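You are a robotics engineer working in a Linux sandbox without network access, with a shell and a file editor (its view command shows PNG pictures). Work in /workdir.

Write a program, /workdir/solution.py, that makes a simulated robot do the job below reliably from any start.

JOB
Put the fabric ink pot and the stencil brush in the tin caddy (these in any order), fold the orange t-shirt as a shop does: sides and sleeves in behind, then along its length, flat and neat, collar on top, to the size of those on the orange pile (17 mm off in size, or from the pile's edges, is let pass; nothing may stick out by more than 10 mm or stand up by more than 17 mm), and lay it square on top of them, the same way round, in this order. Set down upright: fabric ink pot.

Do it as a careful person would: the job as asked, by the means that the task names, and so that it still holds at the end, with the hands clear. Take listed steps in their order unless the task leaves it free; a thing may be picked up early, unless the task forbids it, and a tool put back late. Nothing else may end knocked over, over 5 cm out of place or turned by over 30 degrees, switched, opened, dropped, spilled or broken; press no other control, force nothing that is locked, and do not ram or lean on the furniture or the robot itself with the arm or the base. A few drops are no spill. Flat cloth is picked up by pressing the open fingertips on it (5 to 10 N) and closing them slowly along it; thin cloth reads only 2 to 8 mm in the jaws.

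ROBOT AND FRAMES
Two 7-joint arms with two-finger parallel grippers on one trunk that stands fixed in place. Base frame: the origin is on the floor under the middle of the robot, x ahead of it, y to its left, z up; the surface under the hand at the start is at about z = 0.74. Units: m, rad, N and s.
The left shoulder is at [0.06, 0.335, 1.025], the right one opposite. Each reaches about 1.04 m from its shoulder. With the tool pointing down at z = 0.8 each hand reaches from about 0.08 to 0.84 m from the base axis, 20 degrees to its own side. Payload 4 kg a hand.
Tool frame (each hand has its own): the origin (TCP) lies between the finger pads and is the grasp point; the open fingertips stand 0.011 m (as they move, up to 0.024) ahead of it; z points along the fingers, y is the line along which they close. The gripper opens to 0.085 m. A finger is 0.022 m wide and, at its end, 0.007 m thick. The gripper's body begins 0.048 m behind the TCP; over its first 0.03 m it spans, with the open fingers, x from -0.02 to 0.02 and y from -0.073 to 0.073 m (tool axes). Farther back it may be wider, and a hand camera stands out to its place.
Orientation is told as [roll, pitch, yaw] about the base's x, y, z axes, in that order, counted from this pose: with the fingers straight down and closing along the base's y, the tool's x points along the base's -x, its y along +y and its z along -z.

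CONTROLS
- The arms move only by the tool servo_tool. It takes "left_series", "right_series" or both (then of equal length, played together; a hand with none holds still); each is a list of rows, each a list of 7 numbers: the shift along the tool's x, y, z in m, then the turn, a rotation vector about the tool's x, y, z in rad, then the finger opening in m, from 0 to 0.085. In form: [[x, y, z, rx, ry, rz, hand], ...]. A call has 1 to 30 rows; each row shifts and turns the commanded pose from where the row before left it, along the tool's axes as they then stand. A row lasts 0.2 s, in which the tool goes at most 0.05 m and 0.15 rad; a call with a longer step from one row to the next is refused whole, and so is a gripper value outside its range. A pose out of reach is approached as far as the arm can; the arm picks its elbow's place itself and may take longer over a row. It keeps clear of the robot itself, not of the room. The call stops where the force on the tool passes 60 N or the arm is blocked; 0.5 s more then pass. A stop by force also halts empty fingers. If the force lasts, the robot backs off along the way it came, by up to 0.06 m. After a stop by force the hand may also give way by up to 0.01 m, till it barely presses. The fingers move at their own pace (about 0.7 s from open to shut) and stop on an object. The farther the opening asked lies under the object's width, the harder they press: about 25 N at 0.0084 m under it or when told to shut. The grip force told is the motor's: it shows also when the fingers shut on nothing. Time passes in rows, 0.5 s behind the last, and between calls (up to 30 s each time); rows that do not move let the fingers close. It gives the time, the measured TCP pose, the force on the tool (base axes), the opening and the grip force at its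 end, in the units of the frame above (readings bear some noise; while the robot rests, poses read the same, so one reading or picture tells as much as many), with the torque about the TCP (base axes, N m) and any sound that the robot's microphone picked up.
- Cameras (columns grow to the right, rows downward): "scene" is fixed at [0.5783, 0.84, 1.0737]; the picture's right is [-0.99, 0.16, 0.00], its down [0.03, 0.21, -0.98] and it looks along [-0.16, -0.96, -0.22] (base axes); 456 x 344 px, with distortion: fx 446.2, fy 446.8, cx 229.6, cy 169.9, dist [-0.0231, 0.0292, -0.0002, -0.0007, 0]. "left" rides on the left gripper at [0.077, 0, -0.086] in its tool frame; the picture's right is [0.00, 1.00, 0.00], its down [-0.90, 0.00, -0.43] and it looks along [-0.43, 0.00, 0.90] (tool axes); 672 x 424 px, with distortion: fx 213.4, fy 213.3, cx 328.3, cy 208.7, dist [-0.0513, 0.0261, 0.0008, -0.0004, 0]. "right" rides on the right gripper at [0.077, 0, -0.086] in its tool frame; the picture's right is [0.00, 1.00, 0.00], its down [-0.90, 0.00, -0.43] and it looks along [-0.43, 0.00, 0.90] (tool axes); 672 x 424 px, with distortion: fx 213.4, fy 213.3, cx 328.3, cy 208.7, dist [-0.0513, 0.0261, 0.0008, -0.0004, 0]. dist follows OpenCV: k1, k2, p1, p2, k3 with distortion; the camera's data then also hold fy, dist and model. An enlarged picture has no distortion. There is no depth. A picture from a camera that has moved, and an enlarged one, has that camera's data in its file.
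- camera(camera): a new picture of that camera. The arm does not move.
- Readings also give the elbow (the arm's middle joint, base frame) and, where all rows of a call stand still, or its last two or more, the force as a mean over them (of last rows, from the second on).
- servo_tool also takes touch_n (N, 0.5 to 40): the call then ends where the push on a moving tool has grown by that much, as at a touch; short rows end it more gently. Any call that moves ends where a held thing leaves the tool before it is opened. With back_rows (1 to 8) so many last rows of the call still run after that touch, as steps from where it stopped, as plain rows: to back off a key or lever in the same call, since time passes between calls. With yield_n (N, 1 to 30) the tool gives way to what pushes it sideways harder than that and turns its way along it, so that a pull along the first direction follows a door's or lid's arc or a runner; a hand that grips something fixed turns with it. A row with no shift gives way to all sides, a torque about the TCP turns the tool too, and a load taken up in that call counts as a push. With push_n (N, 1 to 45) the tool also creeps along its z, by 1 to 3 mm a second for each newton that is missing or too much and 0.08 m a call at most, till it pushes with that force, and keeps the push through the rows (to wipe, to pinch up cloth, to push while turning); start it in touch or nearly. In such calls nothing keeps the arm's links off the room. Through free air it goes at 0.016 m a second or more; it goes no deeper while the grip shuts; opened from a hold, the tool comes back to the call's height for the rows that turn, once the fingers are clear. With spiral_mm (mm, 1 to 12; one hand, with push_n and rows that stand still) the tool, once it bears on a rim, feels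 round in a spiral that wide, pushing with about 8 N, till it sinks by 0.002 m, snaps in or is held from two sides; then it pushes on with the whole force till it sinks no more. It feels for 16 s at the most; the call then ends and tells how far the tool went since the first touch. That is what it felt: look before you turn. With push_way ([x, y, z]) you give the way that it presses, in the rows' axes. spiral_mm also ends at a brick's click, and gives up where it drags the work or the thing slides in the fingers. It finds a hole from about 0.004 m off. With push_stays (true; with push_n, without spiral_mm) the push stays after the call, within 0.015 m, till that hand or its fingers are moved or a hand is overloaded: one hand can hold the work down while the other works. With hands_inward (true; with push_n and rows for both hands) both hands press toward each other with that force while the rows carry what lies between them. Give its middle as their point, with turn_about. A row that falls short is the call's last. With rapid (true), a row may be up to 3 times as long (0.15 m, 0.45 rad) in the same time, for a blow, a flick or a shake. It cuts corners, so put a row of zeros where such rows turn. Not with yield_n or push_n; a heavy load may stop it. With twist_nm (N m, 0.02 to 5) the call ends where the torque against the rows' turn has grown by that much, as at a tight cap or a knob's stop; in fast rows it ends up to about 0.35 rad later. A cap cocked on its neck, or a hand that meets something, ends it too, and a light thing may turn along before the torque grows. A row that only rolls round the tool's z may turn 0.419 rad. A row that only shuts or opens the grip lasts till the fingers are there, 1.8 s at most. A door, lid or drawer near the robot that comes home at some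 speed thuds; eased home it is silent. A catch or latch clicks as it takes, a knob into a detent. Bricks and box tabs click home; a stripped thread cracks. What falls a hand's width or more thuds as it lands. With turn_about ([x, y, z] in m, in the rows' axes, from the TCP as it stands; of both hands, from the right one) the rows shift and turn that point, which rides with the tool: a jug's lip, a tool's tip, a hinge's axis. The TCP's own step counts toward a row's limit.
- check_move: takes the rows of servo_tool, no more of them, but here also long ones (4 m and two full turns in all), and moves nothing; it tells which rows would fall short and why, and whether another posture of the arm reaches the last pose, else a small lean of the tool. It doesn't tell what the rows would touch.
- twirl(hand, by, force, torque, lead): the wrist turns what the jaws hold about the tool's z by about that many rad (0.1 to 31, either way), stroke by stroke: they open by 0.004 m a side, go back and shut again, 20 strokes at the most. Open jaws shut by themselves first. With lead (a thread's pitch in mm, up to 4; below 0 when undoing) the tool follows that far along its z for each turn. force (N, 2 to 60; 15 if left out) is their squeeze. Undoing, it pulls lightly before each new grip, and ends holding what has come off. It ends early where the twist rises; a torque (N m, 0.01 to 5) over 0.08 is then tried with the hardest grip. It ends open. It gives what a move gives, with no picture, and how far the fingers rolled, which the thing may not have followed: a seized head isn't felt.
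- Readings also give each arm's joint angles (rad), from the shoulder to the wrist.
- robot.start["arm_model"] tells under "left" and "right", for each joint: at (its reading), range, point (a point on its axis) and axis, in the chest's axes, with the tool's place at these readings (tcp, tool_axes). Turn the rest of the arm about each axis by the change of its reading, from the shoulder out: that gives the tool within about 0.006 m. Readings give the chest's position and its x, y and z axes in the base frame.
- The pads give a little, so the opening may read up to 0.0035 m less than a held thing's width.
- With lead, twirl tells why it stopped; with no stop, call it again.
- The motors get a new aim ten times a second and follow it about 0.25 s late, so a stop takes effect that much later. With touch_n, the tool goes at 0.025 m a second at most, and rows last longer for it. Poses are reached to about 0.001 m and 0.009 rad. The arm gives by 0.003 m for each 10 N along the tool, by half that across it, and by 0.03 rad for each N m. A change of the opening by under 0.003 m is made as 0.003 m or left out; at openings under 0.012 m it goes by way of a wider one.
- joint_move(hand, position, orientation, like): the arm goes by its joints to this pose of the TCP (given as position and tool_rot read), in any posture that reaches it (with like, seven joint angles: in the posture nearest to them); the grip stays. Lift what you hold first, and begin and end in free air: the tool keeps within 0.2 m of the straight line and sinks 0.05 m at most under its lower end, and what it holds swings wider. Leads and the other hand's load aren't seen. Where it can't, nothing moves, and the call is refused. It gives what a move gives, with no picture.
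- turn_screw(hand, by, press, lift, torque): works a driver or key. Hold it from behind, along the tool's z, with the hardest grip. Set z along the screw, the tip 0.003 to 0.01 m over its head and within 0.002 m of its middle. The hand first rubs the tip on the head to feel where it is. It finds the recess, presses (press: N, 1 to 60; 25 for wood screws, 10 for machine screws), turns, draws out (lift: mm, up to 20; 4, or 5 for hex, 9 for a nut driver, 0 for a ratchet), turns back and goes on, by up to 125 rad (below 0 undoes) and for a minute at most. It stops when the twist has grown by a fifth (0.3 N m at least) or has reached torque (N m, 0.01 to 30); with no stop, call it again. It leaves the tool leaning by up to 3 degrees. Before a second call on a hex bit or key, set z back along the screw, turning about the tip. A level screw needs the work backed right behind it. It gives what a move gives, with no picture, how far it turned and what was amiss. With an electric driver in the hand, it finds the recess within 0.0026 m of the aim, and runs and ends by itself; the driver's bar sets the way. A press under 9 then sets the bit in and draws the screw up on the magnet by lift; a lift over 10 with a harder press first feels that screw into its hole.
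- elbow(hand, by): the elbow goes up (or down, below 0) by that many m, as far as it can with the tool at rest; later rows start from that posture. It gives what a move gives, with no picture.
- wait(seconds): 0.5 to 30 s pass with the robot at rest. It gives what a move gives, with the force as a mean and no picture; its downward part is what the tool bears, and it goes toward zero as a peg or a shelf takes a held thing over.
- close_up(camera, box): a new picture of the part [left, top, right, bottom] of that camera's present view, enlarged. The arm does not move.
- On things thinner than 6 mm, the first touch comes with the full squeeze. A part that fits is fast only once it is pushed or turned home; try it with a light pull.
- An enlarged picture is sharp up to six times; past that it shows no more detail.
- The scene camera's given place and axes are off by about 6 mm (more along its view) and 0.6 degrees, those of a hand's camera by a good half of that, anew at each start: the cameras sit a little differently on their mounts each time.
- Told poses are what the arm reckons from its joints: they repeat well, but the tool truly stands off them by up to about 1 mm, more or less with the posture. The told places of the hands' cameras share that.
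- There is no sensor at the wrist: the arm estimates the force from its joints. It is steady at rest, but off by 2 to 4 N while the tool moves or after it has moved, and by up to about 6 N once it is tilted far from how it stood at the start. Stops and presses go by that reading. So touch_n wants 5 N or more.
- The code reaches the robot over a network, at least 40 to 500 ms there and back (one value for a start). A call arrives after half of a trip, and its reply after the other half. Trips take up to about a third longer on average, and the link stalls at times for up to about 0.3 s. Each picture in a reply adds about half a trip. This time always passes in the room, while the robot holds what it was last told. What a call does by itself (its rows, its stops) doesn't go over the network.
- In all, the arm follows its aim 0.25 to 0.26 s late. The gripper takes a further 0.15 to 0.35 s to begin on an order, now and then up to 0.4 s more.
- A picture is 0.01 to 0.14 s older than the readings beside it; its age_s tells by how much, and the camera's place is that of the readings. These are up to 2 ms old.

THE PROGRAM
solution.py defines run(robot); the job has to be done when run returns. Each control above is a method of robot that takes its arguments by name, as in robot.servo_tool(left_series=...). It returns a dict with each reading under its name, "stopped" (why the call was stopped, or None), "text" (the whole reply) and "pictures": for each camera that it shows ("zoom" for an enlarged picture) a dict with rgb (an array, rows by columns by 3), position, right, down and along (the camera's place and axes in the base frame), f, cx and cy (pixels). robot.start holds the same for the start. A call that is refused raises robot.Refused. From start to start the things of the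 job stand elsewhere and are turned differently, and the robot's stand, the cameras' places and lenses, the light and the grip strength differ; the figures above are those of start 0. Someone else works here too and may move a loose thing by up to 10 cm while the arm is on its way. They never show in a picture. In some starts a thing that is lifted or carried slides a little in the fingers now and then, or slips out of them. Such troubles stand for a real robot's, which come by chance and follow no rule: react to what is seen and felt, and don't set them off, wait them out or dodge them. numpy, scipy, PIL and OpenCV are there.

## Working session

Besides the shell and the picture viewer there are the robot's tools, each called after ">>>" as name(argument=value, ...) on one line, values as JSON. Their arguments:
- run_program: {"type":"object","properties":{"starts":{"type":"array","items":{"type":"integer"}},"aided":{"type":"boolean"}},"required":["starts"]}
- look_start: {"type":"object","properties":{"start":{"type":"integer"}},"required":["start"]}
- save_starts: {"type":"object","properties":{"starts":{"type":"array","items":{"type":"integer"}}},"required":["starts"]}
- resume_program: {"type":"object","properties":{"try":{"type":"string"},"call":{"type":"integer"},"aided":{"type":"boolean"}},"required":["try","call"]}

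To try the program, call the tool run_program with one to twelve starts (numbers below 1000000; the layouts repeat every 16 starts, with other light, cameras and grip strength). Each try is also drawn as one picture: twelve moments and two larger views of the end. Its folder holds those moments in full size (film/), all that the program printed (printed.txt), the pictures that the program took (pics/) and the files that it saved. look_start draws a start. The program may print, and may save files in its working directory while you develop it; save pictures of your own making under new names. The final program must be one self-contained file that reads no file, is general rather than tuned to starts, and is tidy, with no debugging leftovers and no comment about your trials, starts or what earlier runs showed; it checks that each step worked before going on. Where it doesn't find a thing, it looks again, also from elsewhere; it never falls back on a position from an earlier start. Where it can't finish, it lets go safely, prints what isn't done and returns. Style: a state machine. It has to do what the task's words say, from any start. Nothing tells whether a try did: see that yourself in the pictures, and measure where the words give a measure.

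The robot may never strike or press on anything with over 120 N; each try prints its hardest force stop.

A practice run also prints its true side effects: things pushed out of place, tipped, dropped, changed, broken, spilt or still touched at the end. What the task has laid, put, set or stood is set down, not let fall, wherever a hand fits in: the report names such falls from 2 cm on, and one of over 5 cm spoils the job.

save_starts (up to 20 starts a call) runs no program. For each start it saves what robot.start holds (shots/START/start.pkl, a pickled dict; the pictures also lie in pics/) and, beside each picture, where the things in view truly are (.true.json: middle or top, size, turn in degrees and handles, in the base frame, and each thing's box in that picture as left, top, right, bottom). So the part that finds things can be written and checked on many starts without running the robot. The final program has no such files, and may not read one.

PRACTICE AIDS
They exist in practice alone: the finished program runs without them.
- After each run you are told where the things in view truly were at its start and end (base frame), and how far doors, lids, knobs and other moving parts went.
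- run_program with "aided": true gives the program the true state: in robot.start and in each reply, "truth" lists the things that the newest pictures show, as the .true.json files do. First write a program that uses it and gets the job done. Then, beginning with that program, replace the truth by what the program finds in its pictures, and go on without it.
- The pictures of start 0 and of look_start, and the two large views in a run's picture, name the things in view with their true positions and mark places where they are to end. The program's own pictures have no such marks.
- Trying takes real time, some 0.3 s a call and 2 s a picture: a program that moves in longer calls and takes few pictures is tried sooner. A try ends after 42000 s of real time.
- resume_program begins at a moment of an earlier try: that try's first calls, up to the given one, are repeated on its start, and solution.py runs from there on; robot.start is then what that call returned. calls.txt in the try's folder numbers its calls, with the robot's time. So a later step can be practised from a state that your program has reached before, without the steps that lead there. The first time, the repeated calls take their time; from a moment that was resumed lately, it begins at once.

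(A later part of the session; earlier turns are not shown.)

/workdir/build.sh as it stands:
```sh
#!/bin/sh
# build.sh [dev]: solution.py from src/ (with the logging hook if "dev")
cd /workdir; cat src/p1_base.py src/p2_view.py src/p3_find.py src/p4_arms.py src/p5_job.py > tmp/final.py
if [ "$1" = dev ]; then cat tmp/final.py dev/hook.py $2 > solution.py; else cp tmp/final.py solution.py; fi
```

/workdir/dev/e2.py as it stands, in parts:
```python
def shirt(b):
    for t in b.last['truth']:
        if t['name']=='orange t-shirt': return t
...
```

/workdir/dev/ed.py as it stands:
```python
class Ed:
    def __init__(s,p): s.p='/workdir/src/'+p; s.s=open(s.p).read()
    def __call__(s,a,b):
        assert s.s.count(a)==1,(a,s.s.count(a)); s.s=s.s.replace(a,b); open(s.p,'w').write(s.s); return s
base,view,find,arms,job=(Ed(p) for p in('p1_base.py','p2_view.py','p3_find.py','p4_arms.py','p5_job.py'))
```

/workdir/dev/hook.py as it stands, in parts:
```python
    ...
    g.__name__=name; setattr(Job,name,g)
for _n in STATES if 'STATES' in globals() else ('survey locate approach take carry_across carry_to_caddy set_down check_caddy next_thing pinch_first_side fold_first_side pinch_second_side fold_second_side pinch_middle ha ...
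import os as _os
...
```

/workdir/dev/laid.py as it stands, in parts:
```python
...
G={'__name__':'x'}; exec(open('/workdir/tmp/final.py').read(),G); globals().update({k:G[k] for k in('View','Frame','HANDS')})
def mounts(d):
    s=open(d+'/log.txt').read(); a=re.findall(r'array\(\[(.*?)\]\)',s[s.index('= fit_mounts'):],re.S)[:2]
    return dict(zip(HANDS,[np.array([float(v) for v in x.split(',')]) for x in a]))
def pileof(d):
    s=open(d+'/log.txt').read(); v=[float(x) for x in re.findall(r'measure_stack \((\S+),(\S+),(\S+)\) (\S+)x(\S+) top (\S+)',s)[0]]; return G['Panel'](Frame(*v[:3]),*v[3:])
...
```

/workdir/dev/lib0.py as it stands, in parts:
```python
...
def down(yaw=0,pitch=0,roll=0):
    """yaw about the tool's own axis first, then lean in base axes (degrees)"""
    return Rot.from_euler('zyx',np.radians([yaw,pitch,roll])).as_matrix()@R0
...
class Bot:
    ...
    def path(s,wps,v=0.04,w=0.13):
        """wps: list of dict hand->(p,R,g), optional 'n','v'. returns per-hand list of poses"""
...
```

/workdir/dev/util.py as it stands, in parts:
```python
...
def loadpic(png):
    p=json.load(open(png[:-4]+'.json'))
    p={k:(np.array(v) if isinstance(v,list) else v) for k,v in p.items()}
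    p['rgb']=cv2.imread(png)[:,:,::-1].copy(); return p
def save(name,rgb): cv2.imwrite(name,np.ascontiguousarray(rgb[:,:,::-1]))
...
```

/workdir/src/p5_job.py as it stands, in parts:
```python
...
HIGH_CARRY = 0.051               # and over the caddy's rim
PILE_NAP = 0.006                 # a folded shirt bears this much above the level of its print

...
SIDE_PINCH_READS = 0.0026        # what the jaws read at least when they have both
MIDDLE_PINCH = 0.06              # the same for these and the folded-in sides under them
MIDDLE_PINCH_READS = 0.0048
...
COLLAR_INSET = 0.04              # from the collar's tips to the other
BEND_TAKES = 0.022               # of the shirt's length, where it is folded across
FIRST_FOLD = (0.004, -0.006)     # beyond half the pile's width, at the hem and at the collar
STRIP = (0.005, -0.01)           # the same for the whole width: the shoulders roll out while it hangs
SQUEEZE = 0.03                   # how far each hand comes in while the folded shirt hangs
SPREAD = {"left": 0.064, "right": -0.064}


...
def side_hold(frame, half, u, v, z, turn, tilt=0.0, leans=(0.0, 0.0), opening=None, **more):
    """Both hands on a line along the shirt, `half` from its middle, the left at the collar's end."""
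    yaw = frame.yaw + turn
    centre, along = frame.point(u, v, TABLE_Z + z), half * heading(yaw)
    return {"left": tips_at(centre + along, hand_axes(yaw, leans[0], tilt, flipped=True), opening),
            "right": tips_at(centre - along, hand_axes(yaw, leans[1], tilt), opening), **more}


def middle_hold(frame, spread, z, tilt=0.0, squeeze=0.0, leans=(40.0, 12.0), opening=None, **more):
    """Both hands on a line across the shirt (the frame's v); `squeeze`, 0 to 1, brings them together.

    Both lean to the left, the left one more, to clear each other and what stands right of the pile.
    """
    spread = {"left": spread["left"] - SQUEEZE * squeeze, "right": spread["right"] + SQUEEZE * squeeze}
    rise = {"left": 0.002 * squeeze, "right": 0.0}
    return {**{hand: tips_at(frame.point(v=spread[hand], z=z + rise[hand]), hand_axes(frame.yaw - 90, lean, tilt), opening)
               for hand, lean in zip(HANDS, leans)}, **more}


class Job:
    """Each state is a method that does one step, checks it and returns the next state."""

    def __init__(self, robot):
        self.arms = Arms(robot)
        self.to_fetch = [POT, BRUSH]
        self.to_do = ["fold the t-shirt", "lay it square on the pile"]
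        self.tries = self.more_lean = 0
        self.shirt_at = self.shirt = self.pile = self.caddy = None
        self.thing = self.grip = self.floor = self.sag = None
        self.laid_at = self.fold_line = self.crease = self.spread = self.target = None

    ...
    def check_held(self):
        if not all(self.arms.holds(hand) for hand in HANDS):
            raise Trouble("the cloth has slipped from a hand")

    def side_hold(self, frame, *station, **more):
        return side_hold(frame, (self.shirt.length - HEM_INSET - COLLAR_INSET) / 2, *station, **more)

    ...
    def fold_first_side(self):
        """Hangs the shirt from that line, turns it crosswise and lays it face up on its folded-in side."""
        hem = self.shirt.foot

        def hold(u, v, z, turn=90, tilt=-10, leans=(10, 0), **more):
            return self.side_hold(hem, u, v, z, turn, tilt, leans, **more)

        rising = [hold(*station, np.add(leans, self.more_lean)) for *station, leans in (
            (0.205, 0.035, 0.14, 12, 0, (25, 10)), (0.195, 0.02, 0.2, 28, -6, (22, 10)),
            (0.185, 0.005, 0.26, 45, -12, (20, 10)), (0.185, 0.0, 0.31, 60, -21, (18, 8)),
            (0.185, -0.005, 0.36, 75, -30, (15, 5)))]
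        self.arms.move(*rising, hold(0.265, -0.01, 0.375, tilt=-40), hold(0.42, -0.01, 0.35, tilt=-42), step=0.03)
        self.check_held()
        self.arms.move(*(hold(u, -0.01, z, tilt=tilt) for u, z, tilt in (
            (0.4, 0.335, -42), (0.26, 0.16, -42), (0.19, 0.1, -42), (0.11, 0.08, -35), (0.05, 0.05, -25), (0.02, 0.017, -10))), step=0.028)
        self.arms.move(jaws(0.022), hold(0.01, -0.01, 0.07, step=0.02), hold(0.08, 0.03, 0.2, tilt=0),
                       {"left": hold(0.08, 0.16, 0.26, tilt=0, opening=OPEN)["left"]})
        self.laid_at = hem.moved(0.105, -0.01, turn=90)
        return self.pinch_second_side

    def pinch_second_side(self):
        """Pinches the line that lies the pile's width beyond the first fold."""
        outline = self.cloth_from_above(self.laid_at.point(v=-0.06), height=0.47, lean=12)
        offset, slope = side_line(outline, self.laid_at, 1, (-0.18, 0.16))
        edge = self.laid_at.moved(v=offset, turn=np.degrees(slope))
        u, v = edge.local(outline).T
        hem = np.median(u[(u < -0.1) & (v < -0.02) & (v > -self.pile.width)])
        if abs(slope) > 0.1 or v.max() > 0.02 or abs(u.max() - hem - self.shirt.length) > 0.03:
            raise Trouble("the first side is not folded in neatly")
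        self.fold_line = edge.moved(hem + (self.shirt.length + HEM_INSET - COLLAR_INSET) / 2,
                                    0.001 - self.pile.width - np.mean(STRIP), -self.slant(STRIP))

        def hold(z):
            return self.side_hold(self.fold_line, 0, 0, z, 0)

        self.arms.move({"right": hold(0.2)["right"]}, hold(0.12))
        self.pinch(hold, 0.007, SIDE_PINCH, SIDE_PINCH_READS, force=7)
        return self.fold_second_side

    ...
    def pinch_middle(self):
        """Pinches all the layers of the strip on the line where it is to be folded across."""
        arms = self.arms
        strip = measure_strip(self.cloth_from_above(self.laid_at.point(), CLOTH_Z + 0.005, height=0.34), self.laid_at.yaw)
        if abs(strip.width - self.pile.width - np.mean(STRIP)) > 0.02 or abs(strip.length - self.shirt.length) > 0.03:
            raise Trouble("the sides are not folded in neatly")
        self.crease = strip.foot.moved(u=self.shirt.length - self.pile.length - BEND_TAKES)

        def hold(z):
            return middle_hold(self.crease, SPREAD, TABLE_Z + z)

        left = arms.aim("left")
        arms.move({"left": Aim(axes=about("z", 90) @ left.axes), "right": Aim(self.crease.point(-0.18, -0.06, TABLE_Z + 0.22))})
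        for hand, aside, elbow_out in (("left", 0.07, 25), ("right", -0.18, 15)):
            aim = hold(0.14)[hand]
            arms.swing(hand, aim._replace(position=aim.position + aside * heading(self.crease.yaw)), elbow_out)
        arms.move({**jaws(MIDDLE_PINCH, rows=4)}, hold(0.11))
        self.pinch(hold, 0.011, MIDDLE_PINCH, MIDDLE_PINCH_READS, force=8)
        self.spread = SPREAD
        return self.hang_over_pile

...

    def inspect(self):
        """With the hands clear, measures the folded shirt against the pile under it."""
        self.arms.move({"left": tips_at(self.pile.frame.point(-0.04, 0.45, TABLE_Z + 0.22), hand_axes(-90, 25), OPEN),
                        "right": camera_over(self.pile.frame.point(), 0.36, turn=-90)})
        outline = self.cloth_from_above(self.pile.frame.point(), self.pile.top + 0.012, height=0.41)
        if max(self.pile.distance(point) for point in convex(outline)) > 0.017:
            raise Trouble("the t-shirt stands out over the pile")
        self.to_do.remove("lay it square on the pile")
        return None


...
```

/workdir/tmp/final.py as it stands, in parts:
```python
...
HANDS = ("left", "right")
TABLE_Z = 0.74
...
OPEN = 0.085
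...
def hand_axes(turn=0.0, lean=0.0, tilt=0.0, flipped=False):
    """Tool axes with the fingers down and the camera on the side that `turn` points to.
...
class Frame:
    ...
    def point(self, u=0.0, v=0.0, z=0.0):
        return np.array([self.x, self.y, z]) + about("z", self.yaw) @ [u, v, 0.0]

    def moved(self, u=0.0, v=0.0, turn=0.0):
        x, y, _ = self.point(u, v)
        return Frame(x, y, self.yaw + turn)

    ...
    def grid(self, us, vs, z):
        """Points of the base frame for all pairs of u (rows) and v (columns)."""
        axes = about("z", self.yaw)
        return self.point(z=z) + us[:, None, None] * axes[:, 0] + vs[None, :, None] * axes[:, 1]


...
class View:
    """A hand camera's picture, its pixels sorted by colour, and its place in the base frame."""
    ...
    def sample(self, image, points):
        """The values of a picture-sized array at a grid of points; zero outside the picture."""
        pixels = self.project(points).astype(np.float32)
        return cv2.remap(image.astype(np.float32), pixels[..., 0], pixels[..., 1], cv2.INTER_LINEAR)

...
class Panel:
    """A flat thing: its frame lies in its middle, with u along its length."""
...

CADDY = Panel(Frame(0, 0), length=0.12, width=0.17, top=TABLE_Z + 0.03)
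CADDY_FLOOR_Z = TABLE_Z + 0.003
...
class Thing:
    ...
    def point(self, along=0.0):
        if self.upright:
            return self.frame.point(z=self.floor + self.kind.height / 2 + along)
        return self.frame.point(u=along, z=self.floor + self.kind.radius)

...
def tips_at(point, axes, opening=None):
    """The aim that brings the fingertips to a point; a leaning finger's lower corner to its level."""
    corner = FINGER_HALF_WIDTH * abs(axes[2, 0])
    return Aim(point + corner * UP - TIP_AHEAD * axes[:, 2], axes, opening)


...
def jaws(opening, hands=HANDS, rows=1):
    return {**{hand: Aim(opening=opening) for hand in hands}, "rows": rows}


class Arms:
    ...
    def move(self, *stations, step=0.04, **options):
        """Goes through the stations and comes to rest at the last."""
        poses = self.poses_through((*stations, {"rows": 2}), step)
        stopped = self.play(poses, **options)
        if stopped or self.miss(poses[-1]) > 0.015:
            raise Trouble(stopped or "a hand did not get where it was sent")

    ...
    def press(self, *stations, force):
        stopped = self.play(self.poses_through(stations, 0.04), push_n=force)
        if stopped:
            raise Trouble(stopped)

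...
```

View /workdir/tmp/m.png

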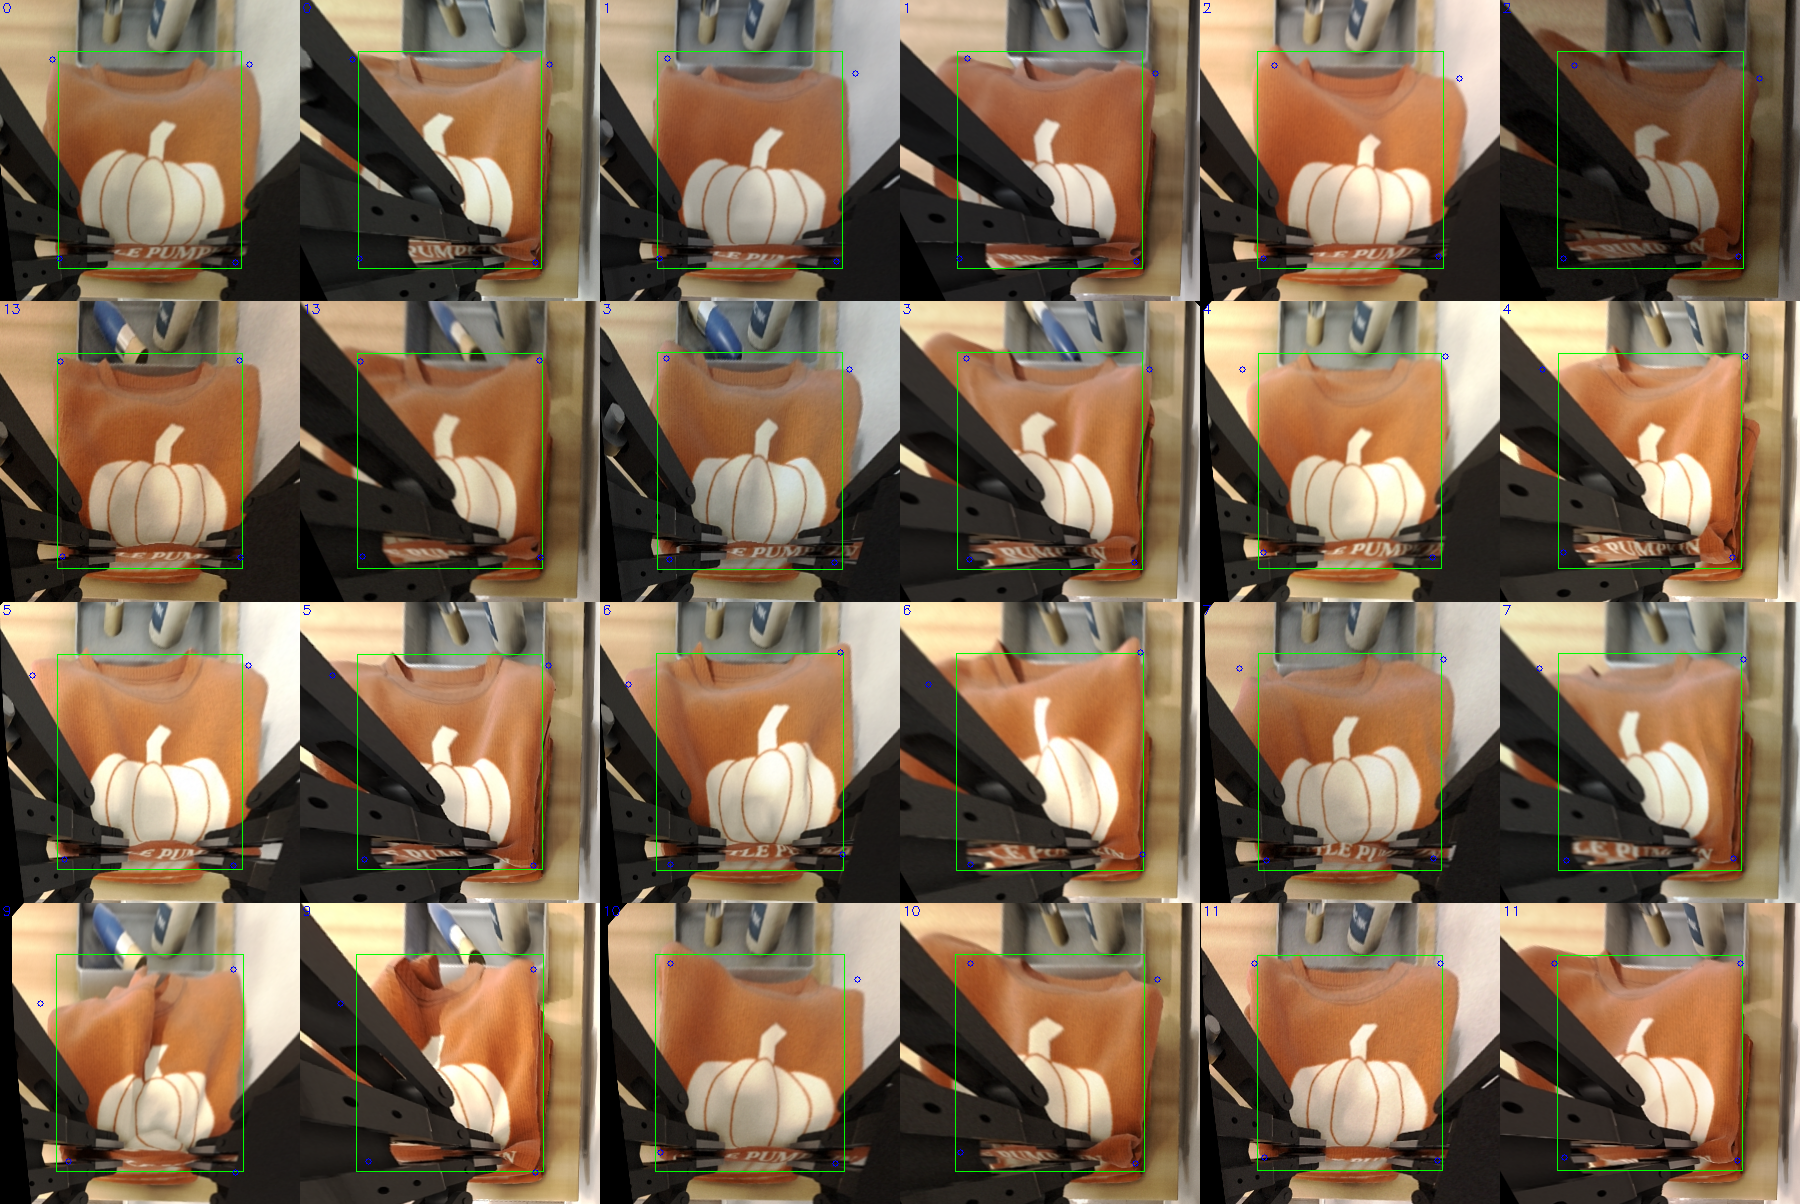

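```bash
cd /workdir; cat dev/wid.py; python3 dev/wid.py 026; sed -n '/STATE pinch_middle/,$p' runs/026_start1/log.txt | cut -c1-220; grep -A12 '"folded orange' shots/0/pics/000_right.true.json | tr -d ' \n' | cut -c1-900
```

```text
# wid.py RUN: jaw widths and tip positions through the middle pinch and the carry
import sys,glob,re,numpy as np
for d in sorted(glob.glob(f'runs/{sys.argv[1]}_start*'),key=lambda d:(re.findall(r'VAR \d+ (.*)',open(d+'/log.txt').read()) or [''])[0]):
    L=open(d+'/log.txt').read()
    if 'STATE release' not in L: continue
    S=L[L.index('STATE pinch_middle'):L.index('STATE release')]
    rows={h:[(np.array(p.split(),float),float(w)) for p,w in re.findall(r'\n +'+h+r' \[(.*?)\] F .*? w (\S+)',S)] for h in 'lr'}
    o=[]
    for h in 'lr':
        i=next(k for k,(p,w) in enumerate(rows[h]) if w<0.012)
        o.append(h+' '+str(np.round((rows[h][i][0]-rows[h][i-1][0])*1e3,1))+' '+' '.join('%.1f'%(w*1e3) for p,w in rows[h][i:] if w<0.012))
    print(d[-7:],(re.findall(r'VAR \d+ (.*)',L) or [''])[0],' | '.join(o))
_start9 ('hop', 0.037, -0.045, 0.0) l [14.1 -1.7 -5.6] 8.3 8.0 7.0 | r [ 3.1  0.8 -7. ] 4.8 4.5 4.5
_start6 ('hop', 0.037, -0.045, 0.0) l [10.9 -0.5 -6.5] 4.4 6.8 6.0 4.4 | r [ 2.   0.9 -6.1] 6.8 6.4 5.6
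_start5 ('hop', 0.037, -0.045, 0.0) l [13.9  0.3 -6.9] 6.0 5.2 4.4 | r [ 2.2  1.8 -5.9] 6.4 6.0 4.8
start11 ('hop', 0.037, -0.045, 0.0) l [13.1 -1.1 -7.2] 6.8 6.4 4.8 | r [ 3.6  0.9 -6.7] 6.8 6.4 6.0
_start0 ('hop', 0.047, -0.052, 0.01) l [11.3 -0.9 -6.7] 6.8 6.1 4.7 | r [ 4.   1.1 -5.7] 7.6 7.2 6.8
_start1 ('hop', 0.047, -0.052, 0.01) l [13.6 -0.8 -7.3] 6.1 5.1 4.8 | r [ 3.5  1.8 -4.2] 8.5 7.5 7.1
start13 ('hop', 0.047, -0.052, 0.01) l [13.  -0.3 -6.2] 5.9 4.3 3.9 | r [ 4.3  1.7 -4.5] 7.4 6.6 6.6
_start2 ('hop', 0.047, -0.052, 0.01) l [13.8 -0.8 -8. ] 6.8 6.5 6.5 | r [ 3.9  3.  -5.8] 8.8 8.3 8.0
_start3 ('tent', 0.037, -0.045, 0.0) l [14.6 -0.4 -6.9] 7.7 4.8 4.8 | r [ 2.   1.5 -4.9] 7.7 7.2 7.2
start10 ('tent', 0.037, -0.045, 0.0) l [ 9.9 -0.7 -6.4] 5.6 4.9 4.9 | r [ 3.3  2.1 -5.8] 7.2 6.8 6.8
_start4 ('tent', 0.037, -0.045, 0.0) l [11.8 -1.8 -6.7] 7.3 6.4 6.4 | r [ 3.   0.6 -6.3] 9.7 9.2 9.2
_start7 ('tent', 0.037, -0.045, 0.0) l [14.6 -1.1 -7.9] 8.1 6.8 6.8 | r [ 2.9  0.6 -6.2] 7.5 6.5 6.0
STATE pinch_middle call=76 real=1591
  [77] t=212.4 servo_tool   
       r [0.4436 0.0936 0.9879] F [1.3, -0.2, 0.4] w 0.0853 el [ 0.24 -0.16  1.36] q [ 0.8  0.6 -0.2  1.2  0.2  1.3 -1. ]
  [78] t=212.4 camera right  
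    TRUTH pinch_middle {'corners': [[0.622, -0.117, 0.754], [0.597, 0.305, 0.754], [0.421, 0.292, 0.741], [0.421, -0.118, 0.745]], 'top_z': 0.761, 'own_corners': [[0.477, -0.122, 0.742], [0.575, -0.12, 0.741], [0.456, 0.
    = measure_strip (0.5185,0.0992,92.5) 0.4317x0.1810 top 0.745
  [79] t=216.7 servo_tool   
       l [0.4806 0.4505 1.0229] F [-0.7, 0.4, 1.0] w 0.0847 el [0.19 0.38 1.42] q [-0.3  0.3 -0.1  1.5  0.   1.3  0.2]
       r [ 0.5873 -0.0924  0.9605] F [0.2, -0.4, 0.3] w 0.0853 el [ 0.3  -0.24  1.36] q [ 0.4  0.6 -0.1  1.2  0.1  1.2 -0.5]
  [80] t=225.2 joint_move   
       l [0.4538 0.1513 0.9041] F [-0.3, 2.6, 0.0] w 0.0847 el [0.26 0.31 1.39] q [ 0.1  0.5 -0.9  2.4  1.8  1.  -2.4]
  [81] t=226.9 joint_move   
       r [ 0.5757 -0.0929  0.9039] F [0.2, -1.0, 0.5] w 0.0853 el [ 0.32 -0.28  1.35] q [ 0.2  0.7 -0.4  1.4  0.4  1.  -0.7]
  [82] t=230.3 servo_tool   
       l [0.4568 0.0821 0.8733] F [0.9, 2.0, 0.0] w 0.0677 el [0.31 0.25 1.35] q [ 0.3  0.7 -0.8  2.2  1.7  1.1 -2.5]
       r [0.5667 0.0866 0.8739] F [0.4, -0.6, 0.8] w 0.0683 el [ 0.34 -0.15  1.28] q [ 0.6  0.9 -0.3  1.   0.4  1.1 -0.9]
  [83] t=232.4 servo_tool   
       l [0.4564 0.0826 0.7754] F [-1.3, 0.9, -0.5] w 0.0677 el [0.38 0.19 1.26] q [ 0.4  1.  -0.7  2.3  2.   1.2 -2.8]
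       r [0.5681 0.0866 0.7748] F [-0.1, -0.7, 0.1] w 0.0683 el [ 0.36 -0.14  1.24] q [ 0.6  1.  -0.3  1.1  0.5  0.9 -0.9]
  [84] t=241.4 servo_tool  {'push_n': 8} 
       l [0.47   0.0818 0.7681] F [-0.8, 0.4, 10.7] w 0.0061 el [0.38 0.19 1.26] q [ 0.4  1.  -0.7  2.2  2.   1.2 -2.8]
       r [0.5716 0.0884 0.7706] F [-1.3, 0.9, 8.0] w 0.0085 el [ 0.37 -0.13  1.24] q [ 0.6  1.  -0.3  1.1  0.5  0.9 -0.9]
    PINCH pinch_middle 0.0061 0.0085
STATE hang_over_pile call=84 real=1987
  [85] t=247.6 servo_tool   
       l [ 0.505  -0.3668  0.9221] F [0.9, 0.8, 0.4] w 0.0051 el [0.32 0.05 1.21] q [ 0.8  1.1 -0.9  1.   1.6  1.  -1.9]
       r [ 0.6126 -0.385   0.9253] F [-1.2, 0.8, -0.6] w 0.0075 el [ 0.32 -0.33  1.36] q [ 0.   0.7 -0.2  1.4  0.6  1.1 -0.6]
  [86] t=247.6 camera scene  
    TRACK climbed [[108, 51, 45], [96, -56, 48], [57, 52, 65], [49, -56, 58]] [[133, -15, 32]] [[113, -102, 34], [130, 82, 35], [-11, 94, 140], [-15, -88, 118]] 0.927
  [87] t=254.2 servo_tool   
       l [ 0.4364 -0.3015  0.8245] F [0.1, -1.0, 1.3] w 0.0048 el [0.43 0.19 1.16] q [ 0.4  1.2 -1.1  1.5  1.9  0.6 -0.6]
       r [ 0.4394 -0.4122  0.8246] F [0.6, 1.6, -0.6] w 0.0071 el [ 0.24 -0.33  1.41] q [ 0.   0.4  0.2  2.3  0.2  0.1 -1.6]
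  [88] t=254.2 camera left  
    TRACK laid [[79, 50, 46], [80, -49, 50], [32, 41, 66], [41, -33, 63]] [[99, -16, 43]] [[87, -105, 52], [102, 83, 53], [-98, 91, 69], [-101, -86, 74]] 0.826
  [89] t=254.2 camera right  
STATE release call=89 real=2579
  [90] t=258.1 servo_tool   
       l [ 0.4456 -0.2737  0.8764] F [1.8, 0.2, 0.7] w 0.0201 el [0.44 0.25 1.18] q [ 0.2  1.2 -1.2  1.6  1.7  0.5 -0.5]
       r [ 0.4501 -0.4297  0.8787] F [-0.9, -0.6, 0.5] w 0.0204 el [ 0.21 -0.28  1.42] q [ 0.3  0.4  0.4  2.2  0.5  0.5 -1.9]
  [91] t=258.1 camera scene  
    TRACK released [[80, 50, 46], [80, -50, 49], [33, 41, 66], [42, -33, 63]] [[99, -16, 43]] [[102, 82, 53], [-104, 93, 61], [-115, -88, 57], [88, -105, 51]] 0.814
  [92] t=260.4 servo_tool   
       l [ 0.4451 -0.2749  0.827 ] F [1.0, 0.3, 1.3] w 0.0201 el [0.45 0.24 1.14] q [ 0.2  1.3 -1.2  1.6  1.9  0.4 -0.6]
       r [ 0.4494 -0.4286  0.8277] F [-0.2, 0.1, -0.3] w 0.0204 el [ 0.26 -0.26  1.39] q [ 0.4  0.5  0.4  2.2  0.5  0.3 -2. ]
  [93] t=261.6 servo_tool  {'push_n': 10} 
       l [ 0.4462 -0.2793  0.8234] F [0.8, 1.7, 0.2] w 0.0201 el [0.45 0.24 1.14] q [ 0.3  1.3 -1.2  1.6  1.9  0.4 -0.6]
       r [ 0.451  -0.4307  0.8222] F [-0.7, 0.7, -1.0] w 0.0204 el [ 0.27 -0.26  1.38] q [ 0.4  0.5  0.4  2.2  0.5  0.3 -2. ]
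  [94] t=263.2 servo_tool   
       l [ 0.4451 -0.2744  0.8839] F [0.0, -1.0, 0.6] w 0.0201 el [0.44 0.25 1.19] q [ 0.2  1.2 -1.2  1.6  1.7  0.4 -0.5]
       r [ 0.4496 -0.429   0.8852] F [0.3, 0.1, 0.6] w 0.0204 el [ 0.2  -0.28  1.42] q [ 0.3  0.4  0.4  2.2  0.5  0.5 -1.9]
STATE inspect call=94 real=2725
  [95] t=263.2 close_up scene  
  [96] t=267.0 servo_tool   
       l [0.4795 0.0971 0.9873] F [-0.2, 0.0, 1.0] w 0.0853 el [0.37 0.52 1.24] q [-0.5  1.  -1.7  1.7  0.9  1.2  0.4]
       r [ 0.5356 -0.2916  1.0059] F [-0.8, -0.5, 0.3] w 0.0853 el [ 0.24 -0.29  1.4 ] q [ 0.3  0.4  0.2  1.4  0.   1.3 -1.7]
  [97] t=270.8 servo_tool   
       r [ 0.4663 -0.3602  1.0583] F [-0.7, 0.0, 0.2] w 0.0853 el [ 0.13 -0.34  1.44] q [-0.1  0.2 -0.   1.6  0.   1.2  0.1]
  [98] t=270.8 camera right  
    TRUTH inspect {'corners': [[0.627, -0.462, 0.791], [0.634, -0.275, 0.793], [0.427, -0.271, 0.797], [0.421, -0.452, 0.794]], 'top_z': 0.813, 'own_corners': [[0.613, -0.307, 0.786], [0.617, -0.407, 0.789], [0.567, -0.3
{"time_s":0.0,"things":[{"name":"fabricinkpot","centre":[0.51,-0.214,0.766],"size":[0.048,0.048,0.052],"yaw":-98.0,"tilt":0,"foot_top_z":[0.74,0.792],"box":[379,158,414,192]},{"name":"tincaddy","top":[0.735,-0.365,0.743],"size":[0.156,0.106],"yaw":-90.0},{"name":"stencilbrush","centre":[0.545,0.254,0.787],"size":[0.024,0.024,0.094],"yaw":-113.0,"tilt":0,"foot_top_z":[0.74,0.834],"box":[623,180,755,214]},{"name":"oranget-shirt","centre":[0.646,-0.005,0.742],"corners":[[0.761,-0.258,0.743],[0.761,0.247,0.743],[0.415,0.161,0.742],[0.415,-0.172,0.742]],"top_z":0.748,"own_corners":[[0.415,0.161,0.742],[0.415,-0.172,0.742],[0.761,-0.258,0.743],[0.761,0.247,0.743]],"lies_open":1.0,"neck":[0.849,-0.005,0.742],"box":[356,114,627,301]},{"name":"foldedoranget-shirt","centre":[0.536,-0.36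,0.771],"size":[0.189,0.229,0.021],"yaw":-89.0,"tilt":0,"foot_top_z":[0.761,0.782],"box":[254,121,362,241]},{"nam
```

```bash
cd /workdir; cp src/p5_job.py tmp/p5_before_x11.py; python3 - <<'E'
import sys; sys.path.insert(0,'dev')
from ed import *
s=job.s
job("MIDDLE_PINCH = 0.06              #","MIDDLE_PINCH = 0.068             #")
job("BEND_TAKES = 0.022 ","BEND_TAKES = 0.027 ")
job('''SQUEEZE = 0.03                   # how far each hand comes in while the folded shirt hangs
SPREAD = {"left": 0.064, "right": -0.064}
''','''SPREAD = {"left": 0.047, "right": -0.052}      # where the hands take the strip, from its middle line
SQUEEZE = 0.01                   # how far each comes in while it hangs, so that its sides stay shut
RUN_UP = 0.455                   # from the pile's middle to that of the strip, sideways
HANG_REACH = 0.2                 # from the fold's place on the pile to where the open end comes down
SKEW_LET_PASS = 0.007            # how far the collar's end may lie to one side
LAYINGS = 3
''')
a=job.s.index('def middle_hold'); b=job.s.index('class Job:')
job(job.s[a:b],'''def middle_hold(frame, z, tilt=0.0, squeeze=0.0, leans=None, opening=None, **more):
    """Both hands on a line across the shirt (the frame's v), each nearer to the other by `squeeze`.

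    Both lean to the left, the left one more, to clear each other and what stands right of the pile.
    """
    places = {hand: frame.point(v=v - squeeze * np.sign(v), z=z) for hand, v in SPREAD.items()}
    leans = leans or (43 + 260 * squeeze, 9 - 400 * squeeze)
    return {**{hand: tips_at(places[hand], hand_axes(frame.yaw - 90, lean, tilt), opening)
               for hand, lean in zip(HANDS, leans)}, **more}


''')
job("self.tries = self.more_lean = 0","self.tries = self.more_lean = self.layings = 0")
job("self.crease = self.spread = self.target","self.crease = self.target")
a=job.s.index('        hem = self.shirt.foot\n'); b=job.s.index('    def pinch_second_side')
job(job.s[a:b],'''        hem = self.shirt.foot
        aside = self.pile.frame.y + RUN_UP - hem.y

        def hold(u, v, z, turn=90, tilt=-10, leans=(10, 0), **more):
            return self.side_hold(hem, u, v, z, turn, tilt, leans, **more)

        rising = [hold(u, v + share * aside, z, turn, tilt, np.add(leans, self.more_lean)) for u, v, share, z, turn, tilt, leans in (
            (0.205, 0.036, 0.05, 0.14, 12, 0, (25, 10)), (0.195, 0.022, 0.15, 0.2, 28, -6, (22, 10)),
            (0.185, 0.008, 0.3, 0.26, 45, -12, (20, 10)), (0.185, 0.005, 0.5, 0.31, 60, -21, (18, 8)),
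            (0.185, 0.003, 0.75, 0.36, 75, -30, (15, 5)))]
        self.arms.move(*rising, hold(0.265, aside, 0.375, tilt=-40), hold(0.42, aside, 0.35, tilt=-42), step=0.03)
        self.check_held()
        self.arms.move(*(hold(u, aside, z, tilt=tilt) for u, z, tilt in (
            (0.4, 0.335, -42), (0.26, 0.16, -36), (0.19, 0.1, -30), (0.11, 0.08, -23), (0.05, 0.05, -16), (0.02, 0.017, -10))), step=0.028)
        self.arms.move(jaws(0.022), hold(0.01, aside, 0.07, step=0.02), hold(0.08, aside + 0.04, 0.2, tilt=0),
                       {"left": hold(0.08, aside + 0.17, 0.26, tilt=0, opening=OPEN)["left"]})
        self.laid_at = hem.moved(0.105, aside, turn=90)
        return self.pinch_second_side

''')
job("middle_hold(self.crease, SPREAD, TABLE_Z + z)","middle_hold(self.crease, TABLE_Z + z)")
a=job.s.index('        self.spread = SPREAD\n'); b=job.s.index('    def inspect')
job(job.s[a:b],'''        return self.draw_onto_pile

    def draw_onto_pile(self):
        """Lifts the fold until the halves lie back to back, and draws them up over the pile's left edge."""
        crease, pile = self.crease, self.pile.frame
        way = ((crease.moved(-0.02), 0.066, 0), (crease.moved(-0.08), 0.11, 0), (crease.moved(-0.14, -0.003, 4), 0.12, 0),
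               (pile.moved(0.022, 0.19, 102), 0.12, -5), (pile.moved(0.04, 0.11, 94), 0.125, -12),
               (pile.moved(0.04, 0.04, 84), 0.14, -18), (pile.moved(0.035, 0.0, 80), 0.155, -20),
               (pile.moved(0.03, -0.024, 78), 0.168, -21))
        self.arms.move(*(middle_hold(frame, TABLE_Z + z, tilt) for frame, z, tilt in way), step=0.028)
        self.check_held()
        self.target = pile.moved(u=0.0165 - self.pile.length / 2)
        return self.turn_onto_pile

    def over_pile(self, u, height, tilt, squeeze=0.0, **more):
        """Both hands at a height over the pile, `u` beyond the place where the fold is to lie."""
        return middle_hold(self.target.moved(u=u), self.pile.top + height, tilt, squeeze, **more)

    def laying_way(self):
        """From where the open end just clears the pile's far end to where the shirt lies flat."""
        return [self.over_pile(0.155, 0.163, 24, 0.8 * SQUEEZE), self.over_pile(0.025, 0.043, 17, 0.1 * SQUEEZE),
                self.over_pile(0.0, 0.02, 15)]

    def lay(self, *lifting):
        hanging = self.over_pile(HANG_REACH, 0.218, 26, SQUEEZE, step=0.045, turn=0.148)
        self.arms.move(*lifting, hanging, *self.laying_way(), step=0.028)
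        self.check_held()
        self.layings += 1
        return self.square_up

    def turn_onto_pile(self):
        """Lifts the shirt just clear, turns its collar end away from the robot and lays it down."""
        return self.lay(*(middle_hold(self.pile.frame.moved(*place), self.pile.top + height, tilt, squeeze, step=0.045, turn=0.148)
                          for *place, height, tilt, squeeze in ((0.045, 0.002, 62, 0.21, -10, 0.6 * SQUEEZE),
                                                                (0.085, 0.008, 30, 0.222, 10, SQUEEZE))))

    def overhang(self, hand):
        """How far the shirt's far half stands out over the pile on this hand's side."""
        side = 1 if hand == "left" else -1
        view = self.arms.look(hand)
        outward = np.arange(-0.01, 0.06, 0.001)
        points = self.pile.frame.grid(np.arange(0.04, 0.11, 0.002), side * (self.pile.width / 2 + outward), self.pile.top + 0.012)
        rows = (view.sample(view.redness, points) > view.cloth_redness).sum(axis=1)
        return max(0.0, outward[0] + 0.001 * np.percentile(rows, 80) - PILE_FRINGE)

    def square_up(self):
        """Still holding the fold, looks whether the collar's end lies to one side; if so, lays it anew."""
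        skew = self.overhang("left") - self.overhang("right")
        if abs(skew) < SKEW_LET_PASS or self.layings == LAYINGS:
            return self.release
        lifting = self.laying_way()[1::-1]
        self.target = self.target.moved(turn=-np.degrees(0.8 * skew / HANG_REACH))
        return self.lay(*lifting, self.over_pile(HANG_REACH, 0.225, 26, SQUEEZE))

    def release(self):
        """Lets go, and pats down the fold where it was pinched."""
        def pat(height, **more):
            return self.over_pile(0.008, height, 10, -0.023, leans=(48, 21), opening=0.02, **more)

        self.arms.move(jaws(0.03), self.over_pile(-0.023, 0.073, 15, step=0.02), pat(0.073), pat(0.023, step=0.02))
        self.arms.press(jaws(0.02, rows=2), force=10)
        self.arms.move(pat(0.08))
        self.to_do.remove("fold the t-shirt")
        return self.inspect

''')
job("PILE_NAP = 0.006 ","PILE_FRINGE = 0.003              # the lower shirts of the pile show this much beyond the top one\nPILE_NAP = 0.006 ")
E
sed -i 's/pinch_middle hang_over_pile lay_on_pile release/pinch_middle draw_onto_pile turn_onto_pile square_up release/; s/if SHOTS and name in(.lay_on_pile.,.inspect.)/if SHOTS and name in("inspect",)/' dev/hook.py
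./build.sh; cat > tmp/t.py <<'E'
import sys; sys.path.insert(0,'dev')
from laid import *
for s in (0,1,2,13,3,4,5,6,7,9,10,11):
    d=f'runs/026_start{s}'; M=mounts(d); P=pileof(d)
    f={'left':sorted(glob.glob(d+'/pics/*_left.png'))[-1],'right':sorted(glob.glob(d+'/pics/*_right.png'))[-2]}
    t=re.findall(r'TRACK laid (\[\[.*?\]\]) (\[\[.*?\]\]) (\[\[.*?\]\])',open(d+'/log.txt').read())[-1]; C=np.array(ast.literal_eval(t[2])); C=C[C[:,0]>0]
    class A:
        def look(s,h): return View(h,loadpic(f[h]),0.007,M[h])
    j=G['Job'].__new__(G['Job']); j.arms=A(); j.pile=P
    print(s,[round(j.overhang(h)*1e3,1) for h in HANDS],'true',C[:,1].max()-94.5,-C[:,1].min()-94.5,'pile',np.round((np.array([P.frame.x,P.frame.y])-pile(s)[:2])*1e3,1),P.frame.yaw,P.length,P.width)
E
python3 tmp/t.py
```

```text
0 [np.float64(9.0), np.float64(0.0)] true 3.5 4.5 pile [-0.2 -2.4] 1.4 0.2161 0.1839
1 [0.0, np.float64(8.2)] true -11.5 10.5 pile [-0.9 -0.2] 2.0 0.2169 0.1847
2 [np.float64(1.0), 0.0] true -18.5 14.5 pile [ 0.8 -0.9] 1.4 0.2167 0.186
13 [np.float64(1.0), np.float64(3.0)] true -4.5 -5.5 pile [-0.7 -1.8] 1.5 0.2154 0.1859
3 [np.float64(2.2), np.float64(6.2)] true -10.5 4.5 pile [ 0.1 -2. ] 1.6 0.2165 0.1852
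4 [np.float64(8.0), 0.0] true 13.5 0.5 pile [-0.7 -1.8] 1.4 0.2157 0.1835
5 [np.float64(22.0), np.float64(0.2)] true 23.5 3.5 pile [ 0.3 -2.1] 1.0 0.2155 0.1843
6 [np.float64(21.2), 0.0] true 27.5 -4.5 pile [ 0.6 -1.1] 1.3 0.2176 0.1868
7 [np.float64(19.0), 0.0] true 16.5 -1.5 pile [-1.4 -2. ] 1.2 0.2164 0.1834
9 [0.0, 0.0] true 15.5 -11.5 pile [-1.2 -1.8] 1.2 0.2175 0.1867
10 [0.0, np.float64(9.0)] true -14.5 12.5 pile [-0.4 -2.5] 0.7 0.2166 0.1883
11 [np.float64(9.0), 0.0] true 1.5 -4.5 pile [ 0.1 -1.5] 1.6 0.2156 0.1853
```

```bash
cd /workdir; cat > tmp/t2.py <<'E'
import sys; sys.path.insert(0,'dev')
from laid import *
T=[]
for s in (0,1,2,13,3,4,5,6,7,9,10,11):
    d=f'runs/026_start{s}'; M=mounts(d); P=pileof(d)
    f={'left':sorted(glob.glob(d+'/pics/*_left.png'))[-1],'right':sorted(glob.glob(d+'/pics/*_right.png'))[-2]}
    t=re.findall(r'TRACK laid (\[\[.*?\]\]) (\[\[.*?\]\]) (\[\[.*?\]\])',open(d+'/log.txt').read())[-1]; C=np.array(ast.literal_eval(t[2]))
    row=[]
    for h in HANDS:
        v=View(h,loadpic(f[h]),0.007,M[h]); us=np.arange(0.16,-0.14,-0.001); vs=np.arange(0.15,-0.15,-0.001)
        R=v.sample(v.redness,P.frame.grid(us,vs,P.top+0.012)); im=cv2.applyColorMap(np.clip(R*255/0.9,0,255).astype(np.uint8),cv2.COLORMAP_TURBO)[:,:,::-1].copy()
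        cv2.drawContours(im,cv2.findContours((R>v.cloth_redness).astype(np.uint8),cv2.RETR_LIST,cv2.CHAIN_APPROX_NONE)[0],-1,(255,255,255),1)
        cv2.rectangle(im,(int(150-P.width*500),int(160-P.length*500)),(int(150+P.width*500),int(160+P.length*500)),(0,0,0),1)
        for c in C: cv2.circle(im,(int(150-c[1]),int(160-c[0])),3,(255,0,255),1)
        cv2.putText(im,'%d %.2f'%(s,v.cloth_redness),(2,12),0,0.45,(255,255,255),1); row.append(im[:200])
    T.append(np.hstack(row))
save('tmp/m.png',np.vstack([np.hstack(T[i:i+3]) for i in range(0,12,3)]))
E
python3 tmp/t2.py
```

```text
(no output)
```

View /workdir/tmp/m.png

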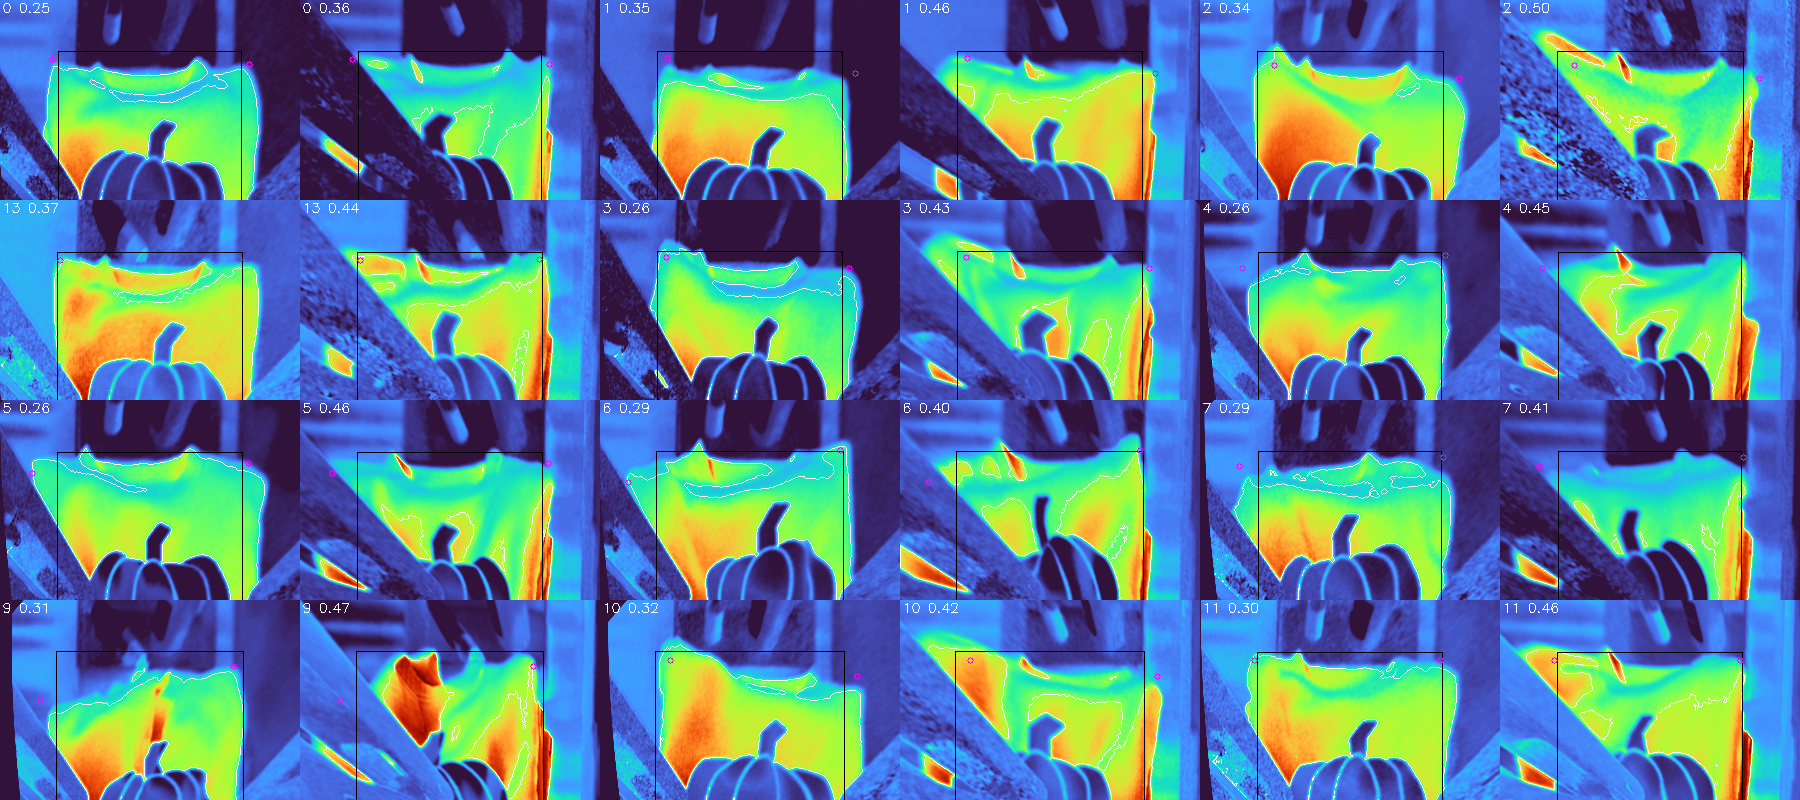

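```bash
cd /workdir; python3 - <<'E'
import sys; sys.path.insert(0,'dev')
from ed import *
a=job.s.index('    def overhang('); b=job.s.index('    def square_up')
job(job.s[a:b],'')
job('''skew = self.overhang("left") - self.overhang("right")''','''skew = overhang(self.arms.look("left"), self.pile, 1) - overhang(self.arms.look("right"), self.pile, -1)''')
job("PILE_FRINGE = 0.003              # the lower shirts of the pile show this much beyond the top one\n","")
find('''CADDY = Panel(''','''def overhang(view, pile, side):
    """How far cloth stands out over the far half of the pile on one side (1 left, -1 right)."""
    outward = np.arange(-0.03, 0.045, 0.001)
    points = pile.frame.grid(pile.length * np.arange(0.25, 0.45, 0.01), side * (pile.width / 2 + outward), pile.top + 0.012)
    redness = view.sample(view.redness, points)
    level = (np.median(redness[:, :15]) + np.percentile(redness[:, -8:], 75)) / 2
    edges = [outward[row][-1] for row in redness > level if row.any()]
    fringe = 0.004           # the pile's lower shirts show this much beyond the top one
    return max(0.0, np.percentile(edges, 75) - fringe) if edges else 0.0


CADDY = Panel(''')
E
./build.sh; sed -i 's/round(j.overhang(h)\*1e3,1) for h in HANDS/round(float(G["overhang"](j.arms.look(h),P,k))*1e3,1) for h,k in zip(HANDS,(1,-1))/' tmp/t.py; python3 tmp/t.py
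```

```text
0 [7.0, 6.0] true 3.5 4.5 pile [-0.2 -2.4] 1.4 0.2161 0.1839
1 [0.0, 8.0] true -11.5 10.5 pile [-0.9 -0.2] 2.0 0.2169 0.1847
2 [0.0, 11.0] true -18.5 14.5 pile [ 0.8 -0.9] 1.4 0.2167 0.186
13 [0.0, 3.0] true -4.5 -5.5 pile [-0.7 -1.8] 1.5 0.2154 0.1859
3 [1.0, 5.0] true -10.5 4.5 pile [ 0.1 -2. ] 1.6 0.2165 0.1852
4 [7.0, 4.3] true 13.5 0.5 pile [-0.7 -1.8] 1.4 0.2157 0.1835
5 [21.3, 8.0] true 23.5 3.5 pile [ 0.3 -2.1] 1.0 0.2155 0.1843
6 [25.3, 0.0] true 27.5 -4.5 pile [ 0.6 -1.1] 1.3 0.2176 0.1868
7 [15.5, 4.0] true 16.5 -1.5 pile [-1.4 -2. ] 1.2 0.2164 0.1834
9 [40.0, 0.0] true 15.5 -11.5 pile [-1.2 -1.8] 1.2 0.2175 0.1867
10 [0.0, 14.0] true -14.5 12.5 pile [-0.4 -2.5] 0.7 0.2166 0.1883
11 [6.0, 0.0] true 1.5 -4.5 pile [ 0.1 -1.5] 1.6 0.2156 0.1853
```

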